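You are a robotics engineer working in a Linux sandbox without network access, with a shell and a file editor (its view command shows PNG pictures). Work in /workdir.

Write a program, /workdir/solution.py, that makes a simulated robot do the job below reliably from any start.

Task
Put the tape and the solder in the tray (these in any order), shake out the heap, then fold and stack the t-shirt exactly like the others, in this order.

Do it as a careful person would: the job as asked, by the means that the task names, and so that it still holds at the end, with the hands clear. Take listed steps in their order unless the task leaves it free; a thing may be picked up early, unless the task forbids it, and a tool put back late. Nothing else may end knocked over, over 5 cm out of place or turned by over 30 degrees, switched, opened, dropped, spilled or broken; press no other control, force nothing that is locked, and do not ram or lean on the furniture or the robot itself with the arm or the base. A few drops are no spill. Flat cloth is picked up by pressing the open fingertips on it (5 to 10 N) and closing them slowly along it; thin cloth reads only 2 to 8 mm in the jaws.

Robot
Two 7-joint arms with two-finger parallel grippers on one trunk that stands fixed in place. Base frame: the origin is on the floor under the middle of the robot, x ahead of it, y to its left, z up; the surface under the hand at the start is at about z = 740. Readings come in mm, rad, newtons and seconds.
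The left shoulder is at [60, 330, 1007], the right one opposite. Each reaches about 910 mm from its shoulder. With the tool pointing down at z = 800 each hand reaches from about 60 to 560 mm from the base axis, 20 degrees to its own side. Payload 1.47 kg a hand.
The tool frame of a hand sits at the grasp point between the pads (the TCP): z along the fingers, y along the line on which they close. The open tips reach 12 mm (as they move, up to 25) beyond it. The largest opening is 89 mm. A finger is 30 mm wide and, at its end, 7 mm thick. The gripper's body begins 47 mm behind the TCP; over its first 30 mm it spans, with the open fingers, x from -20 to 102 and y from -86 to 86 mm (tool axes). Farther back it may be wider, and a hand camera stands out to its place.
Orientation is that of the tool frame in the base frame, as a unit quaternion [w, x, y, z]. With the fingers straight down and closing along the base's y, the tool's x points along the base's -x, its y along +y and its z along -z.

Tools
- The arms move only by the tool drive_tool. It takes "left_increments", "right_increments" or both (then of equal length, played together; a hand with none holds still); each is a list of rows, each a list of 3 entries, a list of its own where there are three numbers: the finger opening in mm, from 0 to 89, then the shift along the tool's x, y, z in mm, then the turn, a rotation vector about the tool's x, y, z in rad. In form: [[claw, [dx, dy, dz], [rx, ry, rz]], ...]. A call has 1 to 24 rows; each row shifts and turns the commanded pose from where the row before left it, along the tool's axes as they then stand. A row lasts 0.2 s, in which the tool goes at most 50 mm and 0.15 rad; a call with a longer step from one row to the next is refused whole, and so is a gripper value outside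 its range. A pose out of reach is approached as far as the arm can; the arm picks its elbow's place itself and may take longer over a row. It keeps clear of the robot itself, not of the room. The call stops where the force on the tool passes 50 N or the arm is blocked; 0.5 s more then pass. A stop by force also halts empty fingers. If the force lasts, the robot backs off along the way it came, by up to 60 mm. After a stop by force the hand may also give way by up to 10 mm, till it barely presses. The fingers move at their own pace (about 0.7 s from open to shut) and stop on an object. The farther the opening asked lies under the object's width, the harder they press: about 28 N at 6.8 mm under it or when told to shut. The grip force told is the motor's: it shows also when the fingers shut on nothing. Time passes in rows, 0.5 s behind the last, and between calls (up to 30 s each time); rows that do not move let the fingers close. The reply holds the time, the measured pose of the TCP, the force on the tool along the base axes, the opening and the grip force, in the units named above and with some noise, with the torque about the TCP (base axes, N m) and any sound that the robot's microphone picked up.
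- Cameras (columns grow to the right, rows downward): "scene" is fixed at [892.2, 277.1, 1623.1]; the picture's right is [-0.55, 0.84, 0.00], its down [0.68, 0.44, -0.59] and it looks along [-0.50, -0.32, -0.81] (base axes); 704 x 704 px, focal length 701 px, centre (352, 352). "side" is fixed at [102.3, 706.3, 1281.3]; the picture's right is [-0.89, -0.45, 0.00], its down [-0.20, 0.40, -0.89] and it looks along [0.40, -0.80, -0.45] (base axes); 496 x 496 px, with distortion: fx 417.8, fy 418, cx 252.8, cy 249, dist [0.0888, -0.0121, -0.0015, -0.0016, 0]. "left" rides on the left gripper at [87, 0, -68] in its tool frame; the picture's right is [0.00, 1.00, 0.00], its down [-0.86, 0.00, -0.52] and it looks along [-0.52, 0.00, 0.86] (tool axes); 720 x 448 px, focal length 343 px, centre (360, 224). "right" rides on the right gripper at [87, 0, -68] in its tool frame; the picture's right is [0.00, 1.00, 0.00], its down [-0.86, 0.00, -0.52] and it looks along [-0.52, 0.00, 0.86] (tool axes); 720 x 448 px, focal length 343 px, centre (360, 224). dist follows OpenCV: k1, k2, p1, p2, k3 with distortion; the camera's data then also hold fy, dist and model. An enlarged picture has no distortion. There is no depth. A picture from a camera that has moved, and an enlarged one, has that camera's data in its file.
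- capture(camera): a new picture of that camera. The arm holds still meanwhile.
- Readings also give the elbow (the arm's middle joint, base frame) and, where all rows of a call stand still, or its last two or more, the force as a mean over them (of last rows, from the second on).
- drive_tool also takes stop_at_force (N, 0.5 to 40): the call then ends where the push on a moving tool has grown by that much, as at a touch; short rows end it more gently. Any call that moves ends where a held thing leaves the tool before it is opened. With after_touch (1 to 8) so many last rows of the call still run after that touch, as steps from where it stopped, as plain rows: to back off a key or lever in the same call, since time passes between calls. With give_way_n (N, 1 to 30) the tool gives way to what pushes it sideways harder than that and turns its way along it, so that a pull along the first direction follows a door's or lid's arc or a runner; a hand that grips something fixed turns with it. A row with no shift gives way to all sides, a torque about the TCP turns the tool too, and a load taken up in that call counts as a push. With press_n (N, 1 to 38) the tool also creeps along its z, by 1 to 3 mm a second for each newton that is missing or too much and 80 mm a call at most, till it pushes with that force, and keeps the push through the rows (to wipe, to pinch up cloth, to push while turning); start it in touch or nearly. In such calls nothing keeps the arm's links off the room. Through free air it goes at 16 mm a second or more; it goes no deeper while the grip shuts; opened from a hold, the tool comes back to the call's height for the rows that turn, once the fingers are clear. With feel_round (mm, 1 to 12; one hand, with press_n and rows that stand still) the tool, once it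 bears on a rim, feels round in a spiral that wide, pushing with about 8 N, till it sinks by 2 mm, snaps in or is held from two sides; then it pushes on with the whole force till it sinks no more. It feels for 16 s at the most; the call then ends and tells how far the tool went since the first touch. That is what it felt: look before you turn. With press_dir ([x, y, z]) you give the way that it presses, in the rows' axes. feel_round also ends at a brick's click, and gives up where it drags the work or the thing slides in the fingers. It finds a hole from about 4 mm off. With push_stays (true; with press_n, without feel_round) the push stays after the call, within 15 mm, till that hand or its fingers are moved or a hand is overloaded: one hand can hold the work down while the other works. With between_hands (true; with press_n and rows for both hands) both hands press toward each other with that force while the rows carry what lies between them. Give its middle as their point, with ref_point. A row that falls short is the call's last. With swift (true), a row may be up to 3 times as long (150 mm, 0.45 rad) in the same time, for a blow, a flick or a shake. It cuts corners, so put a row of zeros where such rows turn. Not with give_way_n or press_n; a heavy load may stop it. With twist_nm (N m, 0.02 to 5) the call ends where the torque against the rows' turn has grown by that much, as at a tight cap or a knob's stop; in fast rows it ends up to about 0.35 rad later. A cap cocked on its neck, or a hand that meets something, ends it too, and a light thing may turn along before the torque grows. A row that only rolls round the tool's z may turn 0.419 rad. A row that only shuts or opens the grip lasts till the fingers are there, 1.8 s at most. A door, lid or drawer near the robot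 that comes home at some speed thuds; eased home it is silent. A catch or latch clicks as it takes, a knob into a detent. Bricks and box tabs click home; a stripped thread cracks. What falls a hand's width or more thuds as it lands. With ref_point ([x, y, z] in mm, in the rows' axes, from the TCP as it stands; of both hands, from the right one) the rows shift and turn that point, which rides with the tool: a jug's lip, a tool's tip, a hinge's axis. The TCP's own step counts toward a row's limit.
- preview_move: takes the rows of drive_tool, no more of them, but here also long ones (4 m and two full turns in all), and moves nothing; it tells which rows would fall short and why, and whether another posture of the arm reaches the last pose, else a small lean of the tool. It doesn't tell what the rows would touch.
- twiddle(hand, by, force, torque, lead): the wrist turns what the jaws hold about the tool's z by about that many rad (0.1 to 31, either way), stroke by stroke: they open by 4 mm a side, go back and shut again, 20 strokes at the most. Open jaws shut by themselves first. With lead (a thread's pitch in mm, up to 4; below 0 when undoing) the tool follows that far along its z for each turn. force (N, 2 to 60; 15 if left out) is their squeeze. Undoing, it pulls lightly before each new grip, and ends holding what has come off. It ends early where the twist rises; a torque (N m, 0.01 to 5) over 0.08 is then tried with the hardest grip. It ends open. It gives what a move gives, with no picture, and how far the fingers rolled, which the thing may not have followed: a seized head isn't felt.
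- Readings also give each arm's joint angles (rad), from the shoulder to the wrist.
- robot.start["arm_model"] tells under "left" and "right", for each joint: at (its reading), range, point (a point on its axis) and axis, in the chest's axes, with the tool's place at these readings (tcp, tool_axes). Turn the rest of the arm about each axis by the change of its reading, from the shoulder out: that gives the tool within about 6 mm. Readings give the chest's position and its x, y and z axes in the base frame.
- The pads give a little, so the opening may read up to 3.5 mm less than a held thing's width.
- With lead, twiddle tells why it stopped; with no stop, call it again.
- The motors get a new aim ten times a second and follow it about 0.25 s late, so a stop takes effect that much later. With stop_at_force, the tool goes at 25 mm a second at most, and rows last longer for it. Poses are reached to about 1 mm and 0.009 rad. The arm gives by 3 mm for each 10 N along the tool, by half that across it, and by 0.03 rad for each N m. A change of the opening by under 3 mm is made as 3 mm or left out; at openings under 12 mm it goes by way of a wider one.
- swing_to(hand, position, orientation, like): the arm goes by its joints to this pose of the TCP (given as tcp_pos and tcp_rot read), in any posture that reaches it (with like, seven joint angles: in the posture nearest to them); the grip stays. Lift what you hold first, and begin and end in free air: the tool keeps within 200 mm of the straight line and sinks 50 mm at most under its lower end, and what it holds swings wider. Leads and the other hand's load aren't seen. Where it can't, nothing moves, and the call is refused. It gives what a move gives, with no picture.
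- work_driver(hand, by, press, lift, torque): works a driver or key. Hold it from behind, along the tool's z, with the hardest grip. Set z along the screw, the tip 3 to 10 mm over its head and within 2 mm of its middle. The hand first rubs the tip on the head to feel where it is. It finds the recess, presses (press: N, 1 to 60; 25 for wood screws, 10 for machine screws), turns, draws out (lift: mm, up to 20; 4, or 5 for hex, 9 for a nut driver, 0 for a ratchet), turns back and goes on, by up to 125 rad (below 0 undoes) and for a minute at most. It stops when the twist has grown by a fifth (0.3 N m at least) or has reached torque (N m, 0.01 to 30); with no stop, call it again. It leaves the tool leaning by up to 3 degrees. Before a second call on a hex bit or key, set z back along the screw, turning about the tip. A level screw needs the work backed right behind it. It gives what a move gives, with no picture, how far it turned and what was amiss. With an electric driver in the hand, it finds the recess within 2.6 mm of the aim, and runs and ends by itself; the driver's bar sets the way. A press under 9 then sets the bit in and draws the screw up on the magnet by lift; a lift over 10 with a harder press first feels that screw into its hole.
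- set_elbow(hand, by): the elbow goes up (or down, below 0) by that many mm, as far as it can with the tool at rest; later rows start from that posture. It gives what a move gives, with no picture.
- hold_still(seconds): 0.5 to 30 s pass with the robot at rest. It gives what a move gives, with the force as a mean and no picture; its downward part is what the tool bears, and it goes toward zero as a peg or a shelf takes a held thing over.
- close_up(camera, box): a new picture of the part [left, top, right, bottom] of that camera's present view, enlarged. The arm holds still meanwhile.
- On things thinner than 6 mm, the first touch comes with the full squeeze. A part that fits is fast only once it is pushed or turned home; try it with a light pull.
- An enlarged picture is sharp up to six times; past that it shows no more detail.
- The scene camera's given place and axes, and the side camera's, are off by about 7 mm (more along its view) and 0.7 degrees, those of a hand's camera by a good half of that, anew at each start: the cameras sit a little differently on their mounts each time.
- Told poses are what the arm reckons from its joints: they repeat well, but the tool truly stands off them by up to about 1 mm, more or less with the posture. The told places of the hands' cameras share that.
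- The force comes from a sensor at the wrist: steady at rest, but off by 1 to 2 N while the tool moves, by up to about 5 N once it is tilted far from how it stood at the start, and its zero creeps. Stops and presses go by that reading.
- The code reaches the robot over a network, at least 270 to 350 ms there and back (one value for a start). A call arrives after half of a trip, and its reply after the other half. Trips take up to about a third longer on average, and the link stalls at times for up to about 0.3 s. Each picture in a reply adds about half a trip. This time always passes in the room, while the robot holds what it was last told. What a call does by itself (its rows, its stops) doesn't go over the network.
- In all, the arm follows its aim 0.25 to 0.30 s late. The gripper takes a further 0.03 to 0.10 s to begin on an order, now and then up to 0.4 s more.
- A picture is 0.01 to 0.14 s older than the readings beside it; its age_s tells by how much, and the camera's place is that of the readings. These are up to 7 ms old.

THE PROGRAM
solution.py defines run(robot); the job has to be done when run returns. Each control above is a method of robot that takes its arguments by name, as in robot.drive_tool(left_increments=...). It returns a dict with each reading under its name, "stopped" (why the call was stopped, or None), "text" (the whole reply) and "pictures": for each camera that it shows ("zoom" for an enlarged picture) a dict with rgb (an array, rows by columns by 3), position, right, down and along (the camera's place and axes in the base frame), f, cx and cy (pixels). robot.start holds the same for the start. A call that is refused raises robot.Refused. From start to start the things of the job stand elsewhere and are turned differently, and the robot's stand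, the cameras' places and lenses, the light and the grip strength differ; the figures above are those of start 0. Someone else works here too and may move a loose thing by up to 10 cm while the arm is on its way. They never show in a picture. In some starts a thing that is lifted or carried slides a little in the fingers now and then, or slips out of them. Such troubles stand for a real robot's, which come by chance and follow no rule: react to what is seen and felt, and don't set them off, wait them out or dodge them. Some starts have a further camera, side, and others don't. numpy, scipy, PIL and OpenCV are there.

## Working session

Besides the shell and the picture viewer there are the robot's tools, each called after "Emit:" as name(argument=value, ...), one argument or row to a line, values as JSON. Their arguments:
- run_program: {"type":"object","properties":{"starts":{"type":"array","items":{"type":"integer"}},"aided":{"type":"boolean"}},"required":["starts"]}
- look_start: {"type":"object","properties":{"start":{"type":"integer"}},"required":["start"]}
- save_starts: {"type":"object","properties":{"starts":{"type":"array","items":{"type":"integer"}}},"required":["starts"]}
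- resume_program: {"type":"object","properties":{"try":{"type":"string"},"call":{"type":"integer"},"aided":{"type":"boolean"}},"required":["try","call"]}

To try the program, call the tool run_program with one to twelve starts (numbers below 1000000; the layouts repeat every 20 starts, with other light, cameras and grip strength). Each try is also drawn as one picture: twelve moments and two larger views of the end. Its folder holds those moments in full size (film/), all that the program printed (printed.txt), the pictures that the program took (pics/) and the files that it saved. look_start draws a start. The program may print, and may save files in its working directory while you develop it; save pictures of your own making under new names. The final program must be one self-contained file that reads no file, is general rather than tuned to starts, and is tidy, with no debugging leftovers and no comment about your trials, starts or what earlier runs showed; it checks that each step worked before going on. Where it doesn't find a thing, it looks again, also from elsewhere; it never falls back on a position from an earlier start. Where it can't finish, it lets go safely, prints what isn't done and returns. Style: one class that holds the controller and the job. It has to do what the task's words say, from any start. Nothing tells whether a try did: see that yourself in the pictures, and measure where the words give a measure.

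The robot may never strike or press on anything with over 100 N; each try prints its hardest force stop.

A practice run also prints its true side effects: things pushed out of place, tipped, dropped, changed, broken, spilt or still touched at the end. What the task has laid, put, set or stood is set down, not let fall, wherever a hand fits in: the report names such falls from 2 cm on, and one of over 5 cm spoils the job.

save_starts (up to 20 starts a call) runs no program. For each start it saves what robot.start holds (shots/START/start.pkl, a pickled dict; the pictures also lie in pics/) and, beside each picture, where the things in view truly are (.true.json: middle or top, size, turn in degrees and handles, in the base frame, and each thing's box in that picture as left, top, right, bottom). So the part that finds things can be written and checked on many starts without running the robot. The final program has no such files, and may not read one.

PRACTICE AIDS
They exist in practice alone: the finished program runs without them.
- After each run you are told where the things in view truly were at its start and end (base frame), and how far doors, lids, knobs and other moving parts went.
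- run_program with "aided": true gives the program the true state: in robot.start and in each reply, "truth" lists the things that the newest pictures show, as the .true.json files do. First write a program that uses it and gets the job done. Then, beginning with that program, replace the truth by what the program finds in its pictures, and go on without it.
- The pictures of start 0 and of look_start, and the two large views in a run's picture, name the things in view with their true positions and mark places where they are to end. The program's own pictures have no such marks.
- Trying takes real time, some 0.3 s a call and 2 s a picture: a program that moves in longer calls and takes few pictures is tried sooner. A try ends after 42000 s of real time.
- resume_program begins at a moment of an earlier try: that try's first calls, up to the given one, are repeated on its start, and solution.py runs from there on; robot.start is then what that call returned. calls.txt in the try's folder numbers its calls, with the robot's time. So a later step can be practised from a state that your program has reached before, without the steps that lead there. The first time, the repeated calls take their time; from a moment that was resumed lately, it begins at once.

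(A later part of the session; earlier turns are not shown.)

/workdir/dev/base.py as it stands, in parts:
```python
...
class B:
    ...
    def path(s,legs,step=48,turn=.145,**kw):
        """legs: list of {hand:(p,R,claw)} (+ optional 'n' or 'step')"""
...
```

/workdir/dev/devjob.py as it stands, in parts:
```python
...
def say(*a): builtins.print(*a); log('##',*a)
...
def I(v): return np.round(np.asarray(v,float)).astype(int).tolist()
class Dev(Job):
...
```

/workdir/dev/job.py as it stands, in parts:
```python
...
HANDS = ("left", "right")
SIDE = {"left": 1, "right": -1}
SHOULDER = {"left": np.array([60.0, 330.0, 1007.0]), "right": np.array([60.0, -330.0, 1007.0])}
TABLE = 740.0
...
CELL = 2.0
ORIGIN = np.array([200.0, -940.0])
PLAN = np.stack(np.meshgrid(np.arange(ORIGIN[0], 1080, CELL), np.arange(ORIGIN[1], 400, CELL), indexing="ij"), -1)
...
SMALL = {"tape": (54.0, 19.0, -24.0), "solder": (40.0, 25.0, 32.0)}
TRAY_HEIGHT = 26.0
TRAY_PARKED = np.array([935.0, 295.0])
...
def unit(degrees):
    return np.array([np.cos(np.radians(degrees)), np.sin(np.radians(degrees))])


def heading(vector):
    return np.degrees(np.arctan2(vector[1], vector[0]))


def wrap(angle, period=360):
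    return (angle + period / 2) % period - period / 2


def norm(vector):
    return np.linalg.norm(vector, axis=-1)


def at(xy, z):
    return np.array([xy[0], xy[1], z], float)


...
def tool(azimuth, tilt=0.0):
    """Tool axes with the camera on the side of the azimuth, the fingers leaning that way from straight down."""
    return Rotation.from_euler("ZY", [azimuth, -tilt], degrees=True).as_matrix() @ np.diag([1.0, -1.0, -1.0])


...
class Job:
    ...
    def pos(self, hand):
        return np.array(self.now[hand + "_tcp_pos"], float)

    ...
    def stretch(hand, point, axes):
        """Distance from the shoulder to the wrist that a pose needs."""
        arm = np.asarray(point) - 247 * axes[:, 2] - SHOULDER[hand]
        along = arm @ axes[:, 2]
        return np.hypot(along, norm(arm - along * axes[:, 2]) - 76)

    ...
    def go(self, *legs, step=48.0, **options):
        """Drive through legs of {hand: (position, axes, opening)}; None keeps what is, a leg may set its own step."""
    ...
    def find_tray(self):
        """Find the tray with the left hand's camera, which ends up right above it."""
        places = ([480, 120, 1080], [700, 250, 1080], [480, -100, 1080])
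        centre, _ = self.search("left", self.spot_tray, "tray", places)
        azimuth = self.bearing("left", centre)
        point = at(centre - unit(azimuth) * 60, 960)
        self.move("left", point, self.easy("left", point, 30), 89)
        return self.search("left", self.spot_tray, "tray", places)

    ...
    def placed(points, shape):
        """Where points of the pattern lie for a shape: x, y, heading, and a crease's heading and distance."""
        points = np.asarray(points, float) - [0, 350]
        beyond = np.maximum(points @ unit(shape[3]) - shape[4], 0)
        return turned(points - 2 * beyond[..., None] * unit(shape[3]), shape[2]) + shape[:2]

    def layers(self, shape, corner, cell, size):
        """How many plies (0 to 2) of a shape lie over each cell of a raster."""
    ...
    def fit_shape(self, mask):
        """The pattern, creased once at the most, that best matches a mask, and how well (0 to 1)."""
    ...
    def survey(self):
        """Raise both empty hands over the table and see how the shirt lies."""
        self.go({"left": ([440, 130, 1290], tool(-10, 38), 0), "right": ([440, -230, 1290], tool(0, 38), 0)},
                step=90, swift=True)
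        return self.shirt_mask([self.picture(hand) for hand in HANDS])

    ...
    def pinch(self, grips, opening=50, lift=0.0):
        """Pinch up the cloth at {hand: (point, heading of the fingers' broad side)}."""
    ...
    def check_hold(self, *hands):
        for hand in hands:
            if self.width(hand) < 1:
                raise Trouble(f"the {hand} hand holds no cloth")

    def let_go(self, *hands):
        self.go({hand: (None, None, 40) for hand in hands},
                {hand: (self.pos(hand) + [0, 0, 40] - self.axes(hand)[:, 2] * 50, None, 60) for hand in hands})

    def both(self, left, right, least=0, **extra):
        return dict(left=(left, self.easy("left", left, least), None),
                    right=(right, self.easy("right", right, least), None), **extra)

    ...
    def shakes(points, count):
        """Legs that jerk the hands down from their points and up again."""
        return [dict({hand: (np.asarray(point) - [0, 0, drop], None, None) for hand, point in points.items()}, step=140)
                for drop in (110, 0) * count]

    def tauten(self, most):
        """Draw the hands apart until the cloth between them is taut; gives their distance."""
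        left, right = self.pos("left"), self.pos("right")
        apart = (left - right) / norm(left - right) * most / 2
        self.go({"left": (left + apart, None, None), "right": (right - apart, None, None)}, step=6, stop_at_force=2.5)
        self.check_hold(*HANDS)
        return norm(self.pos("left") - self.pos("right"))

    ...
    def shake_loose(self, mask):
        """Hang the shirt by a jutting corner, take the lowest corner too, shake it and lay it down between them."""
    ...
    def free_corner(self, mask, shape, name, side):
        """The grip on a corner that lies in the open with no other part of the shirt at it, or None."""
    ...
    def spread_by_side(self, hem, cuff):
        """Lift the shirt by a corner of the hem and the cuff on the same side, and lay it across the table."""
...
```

```bash
cd /workdir; python3 - <<'E'
s=open('dev/job.py').read()
s=s.replace('''        places = ([480, 120, 1080], [700, 250, 1080], [480, -100, 1080])
''','''        places = ([750, 290, 1080], [420, 120, 1080], [480, -100, 1080])
''')
s+='''
    def spread_by_hem(self, grips):
        """Lift the shirt by both corners of its hem and draw it out flat, away from the robot."""
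        self.pinch(grips, 40)
        left, right = (self.pos(hand) for hand in HANDS)
        start, angle = (left + right) / 2, wrap(heading(left - right) - 90)
        radius = min(norm(left - right) / 2, 160)

        def pair(middle, turn=0.0):
            return [middle + at(unit(90 + turn) * radius * SIDE[hand], 0) for hand in HANDS]

        top = np.array([470, MIDLINE, 1430])
        self.go({hand: (self.pos(hand) + [0, 0, 70], None, None) for hand in HANDS},
                *(self.both(*pair(start + (top - start) * part, angle * rest), least)
                  for part, rest, least in ((0.2, 0.7, 30), (0.35, 0.35, 30), (0.55, 0, 20), (1, 0, 0))), step=70, swift=True)
        radius = self.tauten(90) / 2 - 3
        near, far = np.array([235, MIDLINE, 1400]), np.array([860, MIDLINE, TABLE + 38])
        arc = [near + (far - near) * part + [25, 0, 25] * np.array(np.sin(np.pi * part)) for part in np.arange(1, 7) / 6]
        self.go(self.both(*pair(top)), *self.shakes(dict(zip(HANDS, pair(top))), 2), self.both(*pair(near)), step=50,
                swift=True)
        self.go(*(self.both(*pair(point)) for point in arc))
        self.check_hold(*HANDS)
        self.let_go(*HANDS)

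    def next_hold(self, mask, shape, face_up):
        """Take the next step toward a flat shirt; False if no pair of corners lends itself to that."""
        hems = {side: self.free_corner(mask, shape, "hem", side) for side in (1, -1)}
        cuffs = {side: self.free_corner(mask, shape, "cuff", side) for side in (1, -1)}
        if all(hems.values()) and abs(norm(hems[1][0] - hems[-1][0]) - 380) < 45 and mask.sum() * CELL ** 2 > 220000:
            middle = (hems[1][0] + hems[-1][0]) / 2
            upward = heading(PLAN[mask].mean(0) - middle)
            on_left = 1 if wrap(heading(hems[1][0] - middle) - upward) < 0 else -1
            on_left *= -1 if face_up else 1
            grips = {"left": hems[on_left], "right": hems[-on_left]}
            if all(norm(grip[0] - SHOULDER[hand][:2]) < 860 for hand, grip in grips.items()):
                self.spread_by_hem(grips)
                return True
        for side in sorted((1, -1), key=lambda side: -norm(np.diff(self.placed([[205 * side, 0], [373 * side, 480]], shape), axis=0))[0]):
            if hems[side] and cuffs[side]:
                self.spread_by_side(hems[side], cuffs[side])
                return True
        return False
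'''
s=s.replace('TRAY_HEIGHT = 26.0','MIDLINE = -40.0\nTRAY_HEIGHT = 26.0')
open('dev/job.py','w').write(s)
E
cat > dev/mock.py <<'E'
"""offline stand-in: integrates rows, checks reach, renders a given plan picture"""
import sys; sys.path.insert(0,'/workdir/dev')
from devjob import *
class Mock:
    class Refused(Exception): pass
    def __init__(s,scenes=()):
        s.P={'left':np.array([440,130,1290.]),'right':np.array([440,-230,1290.])}; s.R={h:tool(0,30) for h in HANDS}; s.w={h:60 for h in HANDS}; s.clock=0
        s.scenes=list(scenes); s.start=s.read(); s.worst=0
    def read(s,stop=None):
        r={'clock':s.clock,'stopped':stop,'text':''}
        for h in HANDS:
            x,y,z,w=Rotation.from_matrix(s.R[h]).as_quat()
            r.update({h+'_tcp_pos':s.P[h].tolist(),h+'_tcp_rot':[w,x,y,z],h+'_width':max(s.w[h],5),h+'_wrist_force':[0,0,0],h+'_joint angles':[0]*7,h+'_finger_force':0})
        return r
    def drive_tool(s,swift=False,stop_at_force=None,**a):
        n=0
        for h in HANDS:
            rows=a.get(h+'_increments') or []; assert len(rows)<=24
            if stop_at_force and len(a)>1: rows=rows[:len(rows)//2]
            bad=[]
            for c,d,r in rows:
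                assert 0<=c<=89 and norm(d)<=(150 if swift else 50) and norm(r)<=(.45 if swift else .15)
                s.P[h]=s.P[h]+s.R[h]@d; s.R[h]=s.R[h]@Rotation.from_rotvec(r).as_matrix(); s.w[h]=c
                if Job.stretch(h,s.P[h],s.R[h])>640: bad.append((I(s.P[h]),I(Job.stretch(h,s.P[h],s.R[h]))))
            if bad: say('REACH',h,bad)
            n=max(n,len(rows))
        s.clock+=.85+.2*n
        return s.read('force changed' if stop_at_force and len(a)>1 else None)
    def hold_still(s,seconds): s.clock+=seconds; return s.read()
    def swing_to(s,hand,position,orientation,like):
        w,x,y,z=orientation; s.P[hand]=np.array(position); s.R[hand]=Rotation.from_quat([x,y,z,w]).as_matrix(); return s.read()
    def capture(s,camera):
        R=s.R[camera]; p=dict(position=s.P[camera]+R@[87,0,-68],right=R@[0,1,0],down=R@[-.857,0,-.515],along=R@[-.515,0,.857],f=343,cx=360,cy=224)
        u,v=np.meshgrid(np.arange(720)+.5,np.arange(448)+.5); d=p['along']+p['right']*((u-360)/343)[...,None]+p['down']*((v-224)/343)[...,None]
        Q=(p['position']+d*((744-p['position'][2])/d[...,2])[...,None])[...,:2]; ij=((Q-ORIGIN)/CELL).astype(np.float32)
        im=np.zeros(PLAN.shape[:2]+(3,),np.uint8); im[PLAN[...,0]>280]=(165,135,95); im[s.scene]=(150,55,55)
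        p['rgb']=cv2.remap(im,ij[...,1],ij[...,0],cv2.INTER_LINEAR); s.clock+=.4
        return {'pictures':{camera:p},'stopped':None,'text':''}
    def show(s,j,shape): s.scene=j.layers(np.array(shape,float),ORIGIN,CELL,PLAN.shape[:2])>0
E
mkdir -p /tmp/m; cd /tmp/m; rm -f log.txt; cat > t.py <<'E'
import sys; sys.path.insert(0,'/workdir/dev')
from mock import *
r=Mock(); j=Dev(r)
r.scene=(norm(PLAN-[640,-230])<120)
m,_=j.survey(); r.scene=(abs(PLAN[...,0]-480)<40)&(PLAN[...,1]<170)&(PLAN[...,1]>-300); j.shake_loose(m)
for sh,up in (([720,-130,129,236,62],0),([720,-100,41,318,75],0),([540,-220,180-7,0,600],0),([540,-220,173,0,600],1),([540,200,7,0,600],0),([540,200,7,0,600],1)):
    r.show(j,sh); m,_=j.survey(); s,q=j.fit_shape(m); c=r.clock; say(sh,j.next_hold(m,s,up),r.clock-c)
E
python3 t.py; grep -v capture log.txt | cut -c1-130
```

```text
[720, -130, 129, 236, 62] True 16.699999999999996
REACH right [([777, -479, 875], 641)]
[720, -100, 41, 318, 75] True 16.900000000000013
[540, -220, 173, 0, 600] True 18.700000000000017
REACH left [([773, 89, 877], 641)]
[540, -220, 173, 0, 600] True 18.900000000000006
[540, 200, 7, 0, 600] True 18.69999999999999
[540, 200, 7, 0, 600] True 18.69999999999999
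1 <module>/survey 1 r0(+0) c1.1  l[440,130,1290] w5.0 F[0,0,0] q[0,0,0,0,0,0,0] | r[440,-230,1290] w5.0 F[0,0,0] q[0,0,0,0,0,0,0] 
   mask 1 area 45088 letters 0.0
4 <module>/shake_loose 4 r0(+0) c3.5  l[420,400,1150] w60.0 F[0,0,0] q[0,0,0,0,0,0,0] ['']
   pinch {'right': ([728, -277], 152, [-25, 0])} (60,) {}
5 pinch/pinch 12 r0(+0) c6.8  r[728,-277,765] w5.0 F[0,0,0] q[0,0,0,0,0,0,0] ['']
6 <module>/shake_loose 20 r0(+0) c11.6  r[480,0,1580] w5.0 F[0,0,0] q[0,0,0,0,0,0,0] ['']
7 <module>/shake_loose 24 r0(+0) c17.2  l[460,247,1130] w60.0 F[0,0,0] q[0,0,0,0,0,0,0] | r[480,-440,940] w5.0 F[0,0,0] q[0,0,0,0,
8 <module>/shake_loose 1 r0(+0) c18.3  l[480,170,1120] w60.0 F[0,0,0] q[0,0,0,0,0,0,0] | r[480,-440,940] w5.0 F[0,0,0] q[0,0,0,0,0
   mask 2 area 36456 letters 0.0
   pinch {'left': ([501, 153], -131, [48, 0])} (60,) {}
10 pinch/pinch 10 r1(+0) c21.6  l[501,153,765] w5.0 F[0,0,0] q[0,0,0,0,0,0,0] ['']
11 <module>/shake_loose 6 r1(+0) c23.6  l[480,209,1230] w5.0 F[0,0,0] q[0,0,0,0,0,0,0] | r[480,-429,1230] w5.0 F[0,0,0] q[0,0,0,0,
12 tauten/tauten 22 r1(+0) c26.7 force changed l[480,274,1230] w5.0 F[0,0,0] q[0,0,0,0,0,0,0] | r[480,-494,1230] w5.0 F[0,0,0] q[0
   taut 768.949915838733
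13 <module>/shake_loose 20 r1(+0) c31.5  l[760,266,778] w5.0 F[0,0,0] q[0,0,0,0,0,0,0] | r[760,-486,778] w5.0 F[0,0,0] q[0,0,0,0,0
14 shake_loose/let_go 3 r1(+0) c33.0  l[757,267,868] w60.0 F[0,0,0] q[0,0,0,0,0,0,0] | r[753,-485,868] w60.0 F[0,0,0] q[0,0,0,0,0,
15 <module>/survey 7 r1(+0) c35.2  l[440,130,1290] w5.0 F[0,0,0] q[0,0,0,0,0,0,0] | r[440,-230,1290] w5.0 F[0,0,0] q[0,0,0,0,0,0,0
   mask 3 area 184380 letters 0.0
   fit [719, -130, 129, 236, 62] 0.985
   pinch {'left': ([642, 209], -73, [-72, 0]), 'right': ([403, 66], -30, [9, 30])} () {}
18 pinch/pinch 12 r1(+1) c39.2  l[642,209,765] w5.0 F[0,0,0] q[0,0,0,0,0,0,0] | r[401,66,769] w5.0 F[0,0,0] q[0,0,0,0,0,0,0] ['']
19 next_hold/spread_by_side 12 r1(+0) c42.5  l[470,130,1380] w5.0 F[0,0,0] q[0,0,0,0,0,0,0] | r[470,-341,1470] w5.0 F[0,0,0] q[0,0
20 tauten/tauten 12 r1(+0) c44.5 force changed l[470,164,1373] w5.0 F[0,0,0] q[0,0,0,0,0,0,0] | r[470,-376,1477] w5.0 F[0,0,0] q[0
   taut 550.0000000000011
21 next_hold/spread_by_side 24 r1(+0) c50.2  l[717,130,812] w5.0 F[0,0,0] q[0,0,0,0,0,0,0] | r[773,-396,818] w5.0 F[0,0,0] q[0,0,0
22 next_hold/spread_by_side 1 r1(+0) c51.2  l[745,130,778] w5.0 F[0,0,0] q[0,0,0,0,0,0,0] | r[805,-397,778] w5.0 F[0,0,0] q[0,0,0,
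23 spread_by_side/let_go 3 r1(+0) c52.7  l[738,132,868] w60.0 F[0,0,0] q[0,0,0,0,0,0,0] | r[791,-395,866] w60.0 F[0,0,0] q[0,0,0,0
## [720, -130, 129, 236, 62] True 16.699999999999996
24 <module>/survey 7 r1(+0) c54.9  l[440,130,1290] w5.0 F[0,0,0] q[0,0,0,0,0,0,0] | r[440,-230,1290] w5.0 F[0,0,0] q[0,0,0,0,0,0,0
   mask 4 area 186072 letters 0.0
   fit [721, -98, 41, 318, 75] 0.982
   pinch {'right': ([776, -477], 109, [-67, 10]), 'left': ([373, -238], 18, [-21, 30])} () {}
## REACH right [([777, -479, 875], 641)]
27 pinch/pinch 13 r2(+1) c59.2  l[371,-237,769] w5.0 F[0,0,0] q[0,0,0,0,0,0,0] | r[777,-479,767] w5.0 F[0,0,0] q[0,0,0,0,0,0,0] ['
28 next_hold/spread_by_side 12 r2(+0) c62.4  l[470,341,1470] w5.0 F[0,0,0] q[0,0,0,0,0,0,0] | r[470,-130,1380] w5.0 F[0,0,0] q[0,0
29 tauten/tauten 12 r2(+0) c64.5 force changed l[470,376,1477] w5.0 F[0,0,0] q[0,0,0,0,0,0,0] | r[470,-164,1373] w5.0 F[0,0,0] q[0
   taut 550.0000000000007
30 next_hold/spread_by_side 24 r2(+0) c70.2  l[773,396,818] w5.0 F[0,0,0] q[0,0,0,0,0,0,0] | r[717,-130,812] w5.0 F[0,0,0] q[0,0,0
31 next_hold/spread_by_side 1 r2(+0) c71.2  l[805,397,778] w5.0 F[0,0,0] q[0,0,0,0,0,0,0] | r[745,-130,778] w5.0 F[0,0,0] q[0,0,0,
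32 spread_by_side/let_go 3 r2(+0) c72.7  l[791,395,866] w60.0 F[0,0,0] q[0,0,0,0,0,0,0] | r[738,-132,868] w60.0 F[0,0,0] q[0,0,0,0
## [720, -100, 41, 318, 75] True 16.900000000000013
33 <module>/survey 7 r2(+0) c74.9  l[440,130,1290] w5.0 F[0,0,0] q[0,0,0,0,0,0,0] | r[440,-230,1290] w5.0 F[0,0,0] q[0,0,0,0,0,0,0
   mask 5 area 282196 letters 0.0
   fit [539, -220, 173, 3, 621] 0.981
   pinch {'left': ([395, 135], -57, [-55, 0]), 'right': ([769, 87], -146, [35, 35])} (40,) {}
36 pinch/pinch 13 r3(+1) c79.2  l[395,135,765] w5.0 F[0,0,0] q[0,0,0,0,0,0,0] | r[766,84,769] w5.0 F[0,0,0] q[0,0,0,0,0,0,0] ['']
37 next_hold/spread_by_hem 14 r3(+0) c82.8  l[470,120,1430] w5.0 F[0,0,0] q[0,0,0,0,0,0,0] | r[470,-200,1430] w5.0 F[0,0,0] q[0,0,
38 tauten/tauten 8 r3(+0) c84.5 force changed l[470,143,1430] w5.0 F[0,0,0] q[0,0,0,0,0,0,0] | r[470,-223,1430] w5.0 F[0,0,0] q[0,
   taut 365.000000000001
39 next_hold/spread_by_hem 10 r3(+0) c87.3  l[235,140,1400] w5.0 F[0,0,0] q[0,0,0,0,0,0,0] | r[235,-220,1400] w5.0 F[0,0,0] q[0,0,
40 next_hold/spread_by_hem 24 r3(+0) c93.0  l[860,140,778] w5.0 F[0,0,0] q[0,0,0,0,0,0,0] | r[860,-220,778] w5.0 F[0,0,0] q[0,0,0,
41 spread_by_hem/let_go 3 r3(+0) c94.4  l[827,147,855] w60.0 F[0,0,0] q[0,0,0,0,0,0,0] | r[831,-224,858] w60.0 F[0,0,0] q[0,0,0,0,
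## [540, -220, 173, 0, 600] True 18.700000000000017
42 <module>/survey 7 r3(+0) c96.7  l[440,130,1290] w5.0 F[0,0,0] q[0,0,0,0,0,0,0] | r[440,-230,1290] w5.0 F[0,0,0] q[0,0,0,0,0,0,0
   mask 6 area 282196 letters 0.0
   fit [539, -220, 173, 3, 621] 0.981
   pinch {'left': ([769, 87], -146, [26, 15]), 'right': ([395, 135], -57, [94, 30])} (40,) {}
## REACH left [([773, 89, 877], 641)]
45 pinch/pinch 13 r4(+1) c100.9  l[773,88,768] w5.0 F[0,0,0] q[0,0,0,0,0,0,0] | r[395,133,769] w5.0 F[0,0,0] q[0,0,0,0,0,0,0] ['']
46 next_hold/spread_by_hem 15 r4(+0) c104.8  l[470,120,1430] w5.0 F[0,0,0] q[0,0,0,0,0,0,0] | r[470,-200,1430] w5.0 F[0,0,0] q[0,0
47 tauten/tauten 8 r4(+0) c106.4 force changed l[470,142,1430] w5.0 F[0,0,0] q[0,0,0,0,0,0,0] | r[470,-223,1430] w5.0 F[0,0,0] q[0
   taut 365.0000000000008
48 next_hold/spread_by_hem 10 r4(+0) c109.3  l[235,140,1400] w5.0 F[0,0,0] q[0,0,0,0,0,0,0] | r[235,-220,1400] w5.0 F[0,0,0] q[0,0
49 next_hold/spread_by_hem 24 r4(+0) c114.9  l[860,140,778] w5.0 F[0,0,0] q[0,0,0,0,0,0,0] | r[860,-220,778] w5.0 F[0,0,0] q[0,0,0
50 spread_by_hem/let_go 3 r4(+0) c116.4  l[827,147,855] w60.0 F[0,0,0] q[0,0,0,0,0,0,0] | r[831,-224,858] w60.0 F[0,0,0] q[0,0,0,0
## [540, -220, 173, 0, 600] True 18.900000000000006
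51 <module>/survey 7 r4(+0) c118.6  l[440,130,1290] w5.0 F[0,0,0] q[0,0,0,0,0,0,0] | r[440,-230,1290] w5.0 F[0,0,0] q[0,0,0,0,0,0,
   mask 7 area 260828 letters 0.0
   fit [539, 200, 7, -2, 620] 0.975
   pinch {'left': ([769, -107], 146, [-32, 40]), 'right': ([395, -155], 57, [58, 0])} (40,) {}
54 pinch/pinch 13 r4(+1) c122.9  l[764,-104,769] w5.0 F[0,0,0] q[0,0,0,0,0,0,0] | r[395,-155,765] w5.0 F[0,0,0] q[0,0,0,0,0,0,0] [
55 next_hold/spread_by_hem 14 r4(+0) c126.5  l[470,120,1430] w5.0 F[0,0,0] q[0,0,0,0,0,0,0] | r[470,-200,1430] w5.0 F[0,0,0] q[0,0
56 tauten/tauten 8 r4(+0) c128.2 force changed l[470,143,1430] w5.0 F[0,0,0] q[0,0,0,0,0,0,0] | r[470,-223,1430] w5.0 F[0,0,0] q[0
   taut 365.00000000000057
57 next_hold/spread_by_hem 10 r4(+0) c131.0  l[235,140,1400] w5.0 F[0,0,0] q[0,0,0,0,0,0,0] | r[235,-220,1400] w5.0 F[0,0,0] q[0,0
58 next_hold/spread_by_hem 24 r4(+0) c136.7  l[860,140,778] w5.0 F[0,0,0] q[0,0,0,0,0,0,0] | r[860,-220,778] w5.0 F[0,0,0] q[0,0,0
59 spread_by_hem/let_go 3 r4(+0) c138.1  l[827,147,855] w60.0 F[0,0,0] q[0,0,0,0,0,0,0] | r[831,-224,858] w60.0 F[0,0,0] q[0,0,0,0
## [540, 200, 7, 0, 600] True 18.69999999999999
60 <module>/survey 7 r4(+0) c140.4  l[440,130,1290] w5.0 F[0,0,0] q[0,0,0,0,0,0,0] | r[440,-230,1290] w5.0 F[0,0,0] q[0,0,0,0,0,0,
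   mask 8 area 260828 letters 0.0
   fit [539, 200, 7, -2, 620] 0.975
   pinch {'left': ([395, -155], 57, [-95, 30]), 'right': ([769, -107], 146, [-33, 15])} (40,) {}
63 pinch/pinch 13 r5(+1) c144.6  l[395,-153,769] w5.0 F[0,0,0] q[0,0,0,0,0,0,0] | r[772,-109,768] w5.0 F[0,0,0] q[0,0,0,0,0,0,0] [
64 next_hold/spread_by_hem 14 r5(+0) c148.3  l[470,120,1430] w5.0 F[0,0,0] q[0,0,0,0,0,0,0] | r[470,-200,1430] w5.0 F[0,0,0] q[0,0
65 tauten/tauten 8 r5(+0) c149.9 force changed l[470,143,1430] w5.0 F[0,0,0] q[0,0,0,0,0,0,0] | r[470,-223,1430] w5.0 F[0,0,0] q[0
   taut 365.00000000000125
66 next_hold/spread_by_hem 10 r5(+0) c152.8  l[235,140,1400] w5.0 F[0,0,0] q[0,0,0,0,0,0,0] | r[235,-220,1400] w5.0 F[0,0,0] q[0,0
67 next_hold/spread_by_hem 24 r5(+0) c158.4  l[860,140,778] w5.0 F[0,0,0] q[0,0,0,0,0,0,0] | r[860,-220,778] w5.0 F[0,0,0] q[0,0,0
68 spread_by_hem/let_go 3 r5(+0) c159.9  l[827,147,855] w60.0 F[0,0,0] q[0,0,0,0,0,0,0] | r[831,-224,858] w60.0 F[0,0,0] q[0,0,0,0
## [540, 200, 7, 0, 600] True 18.69999999999999
```

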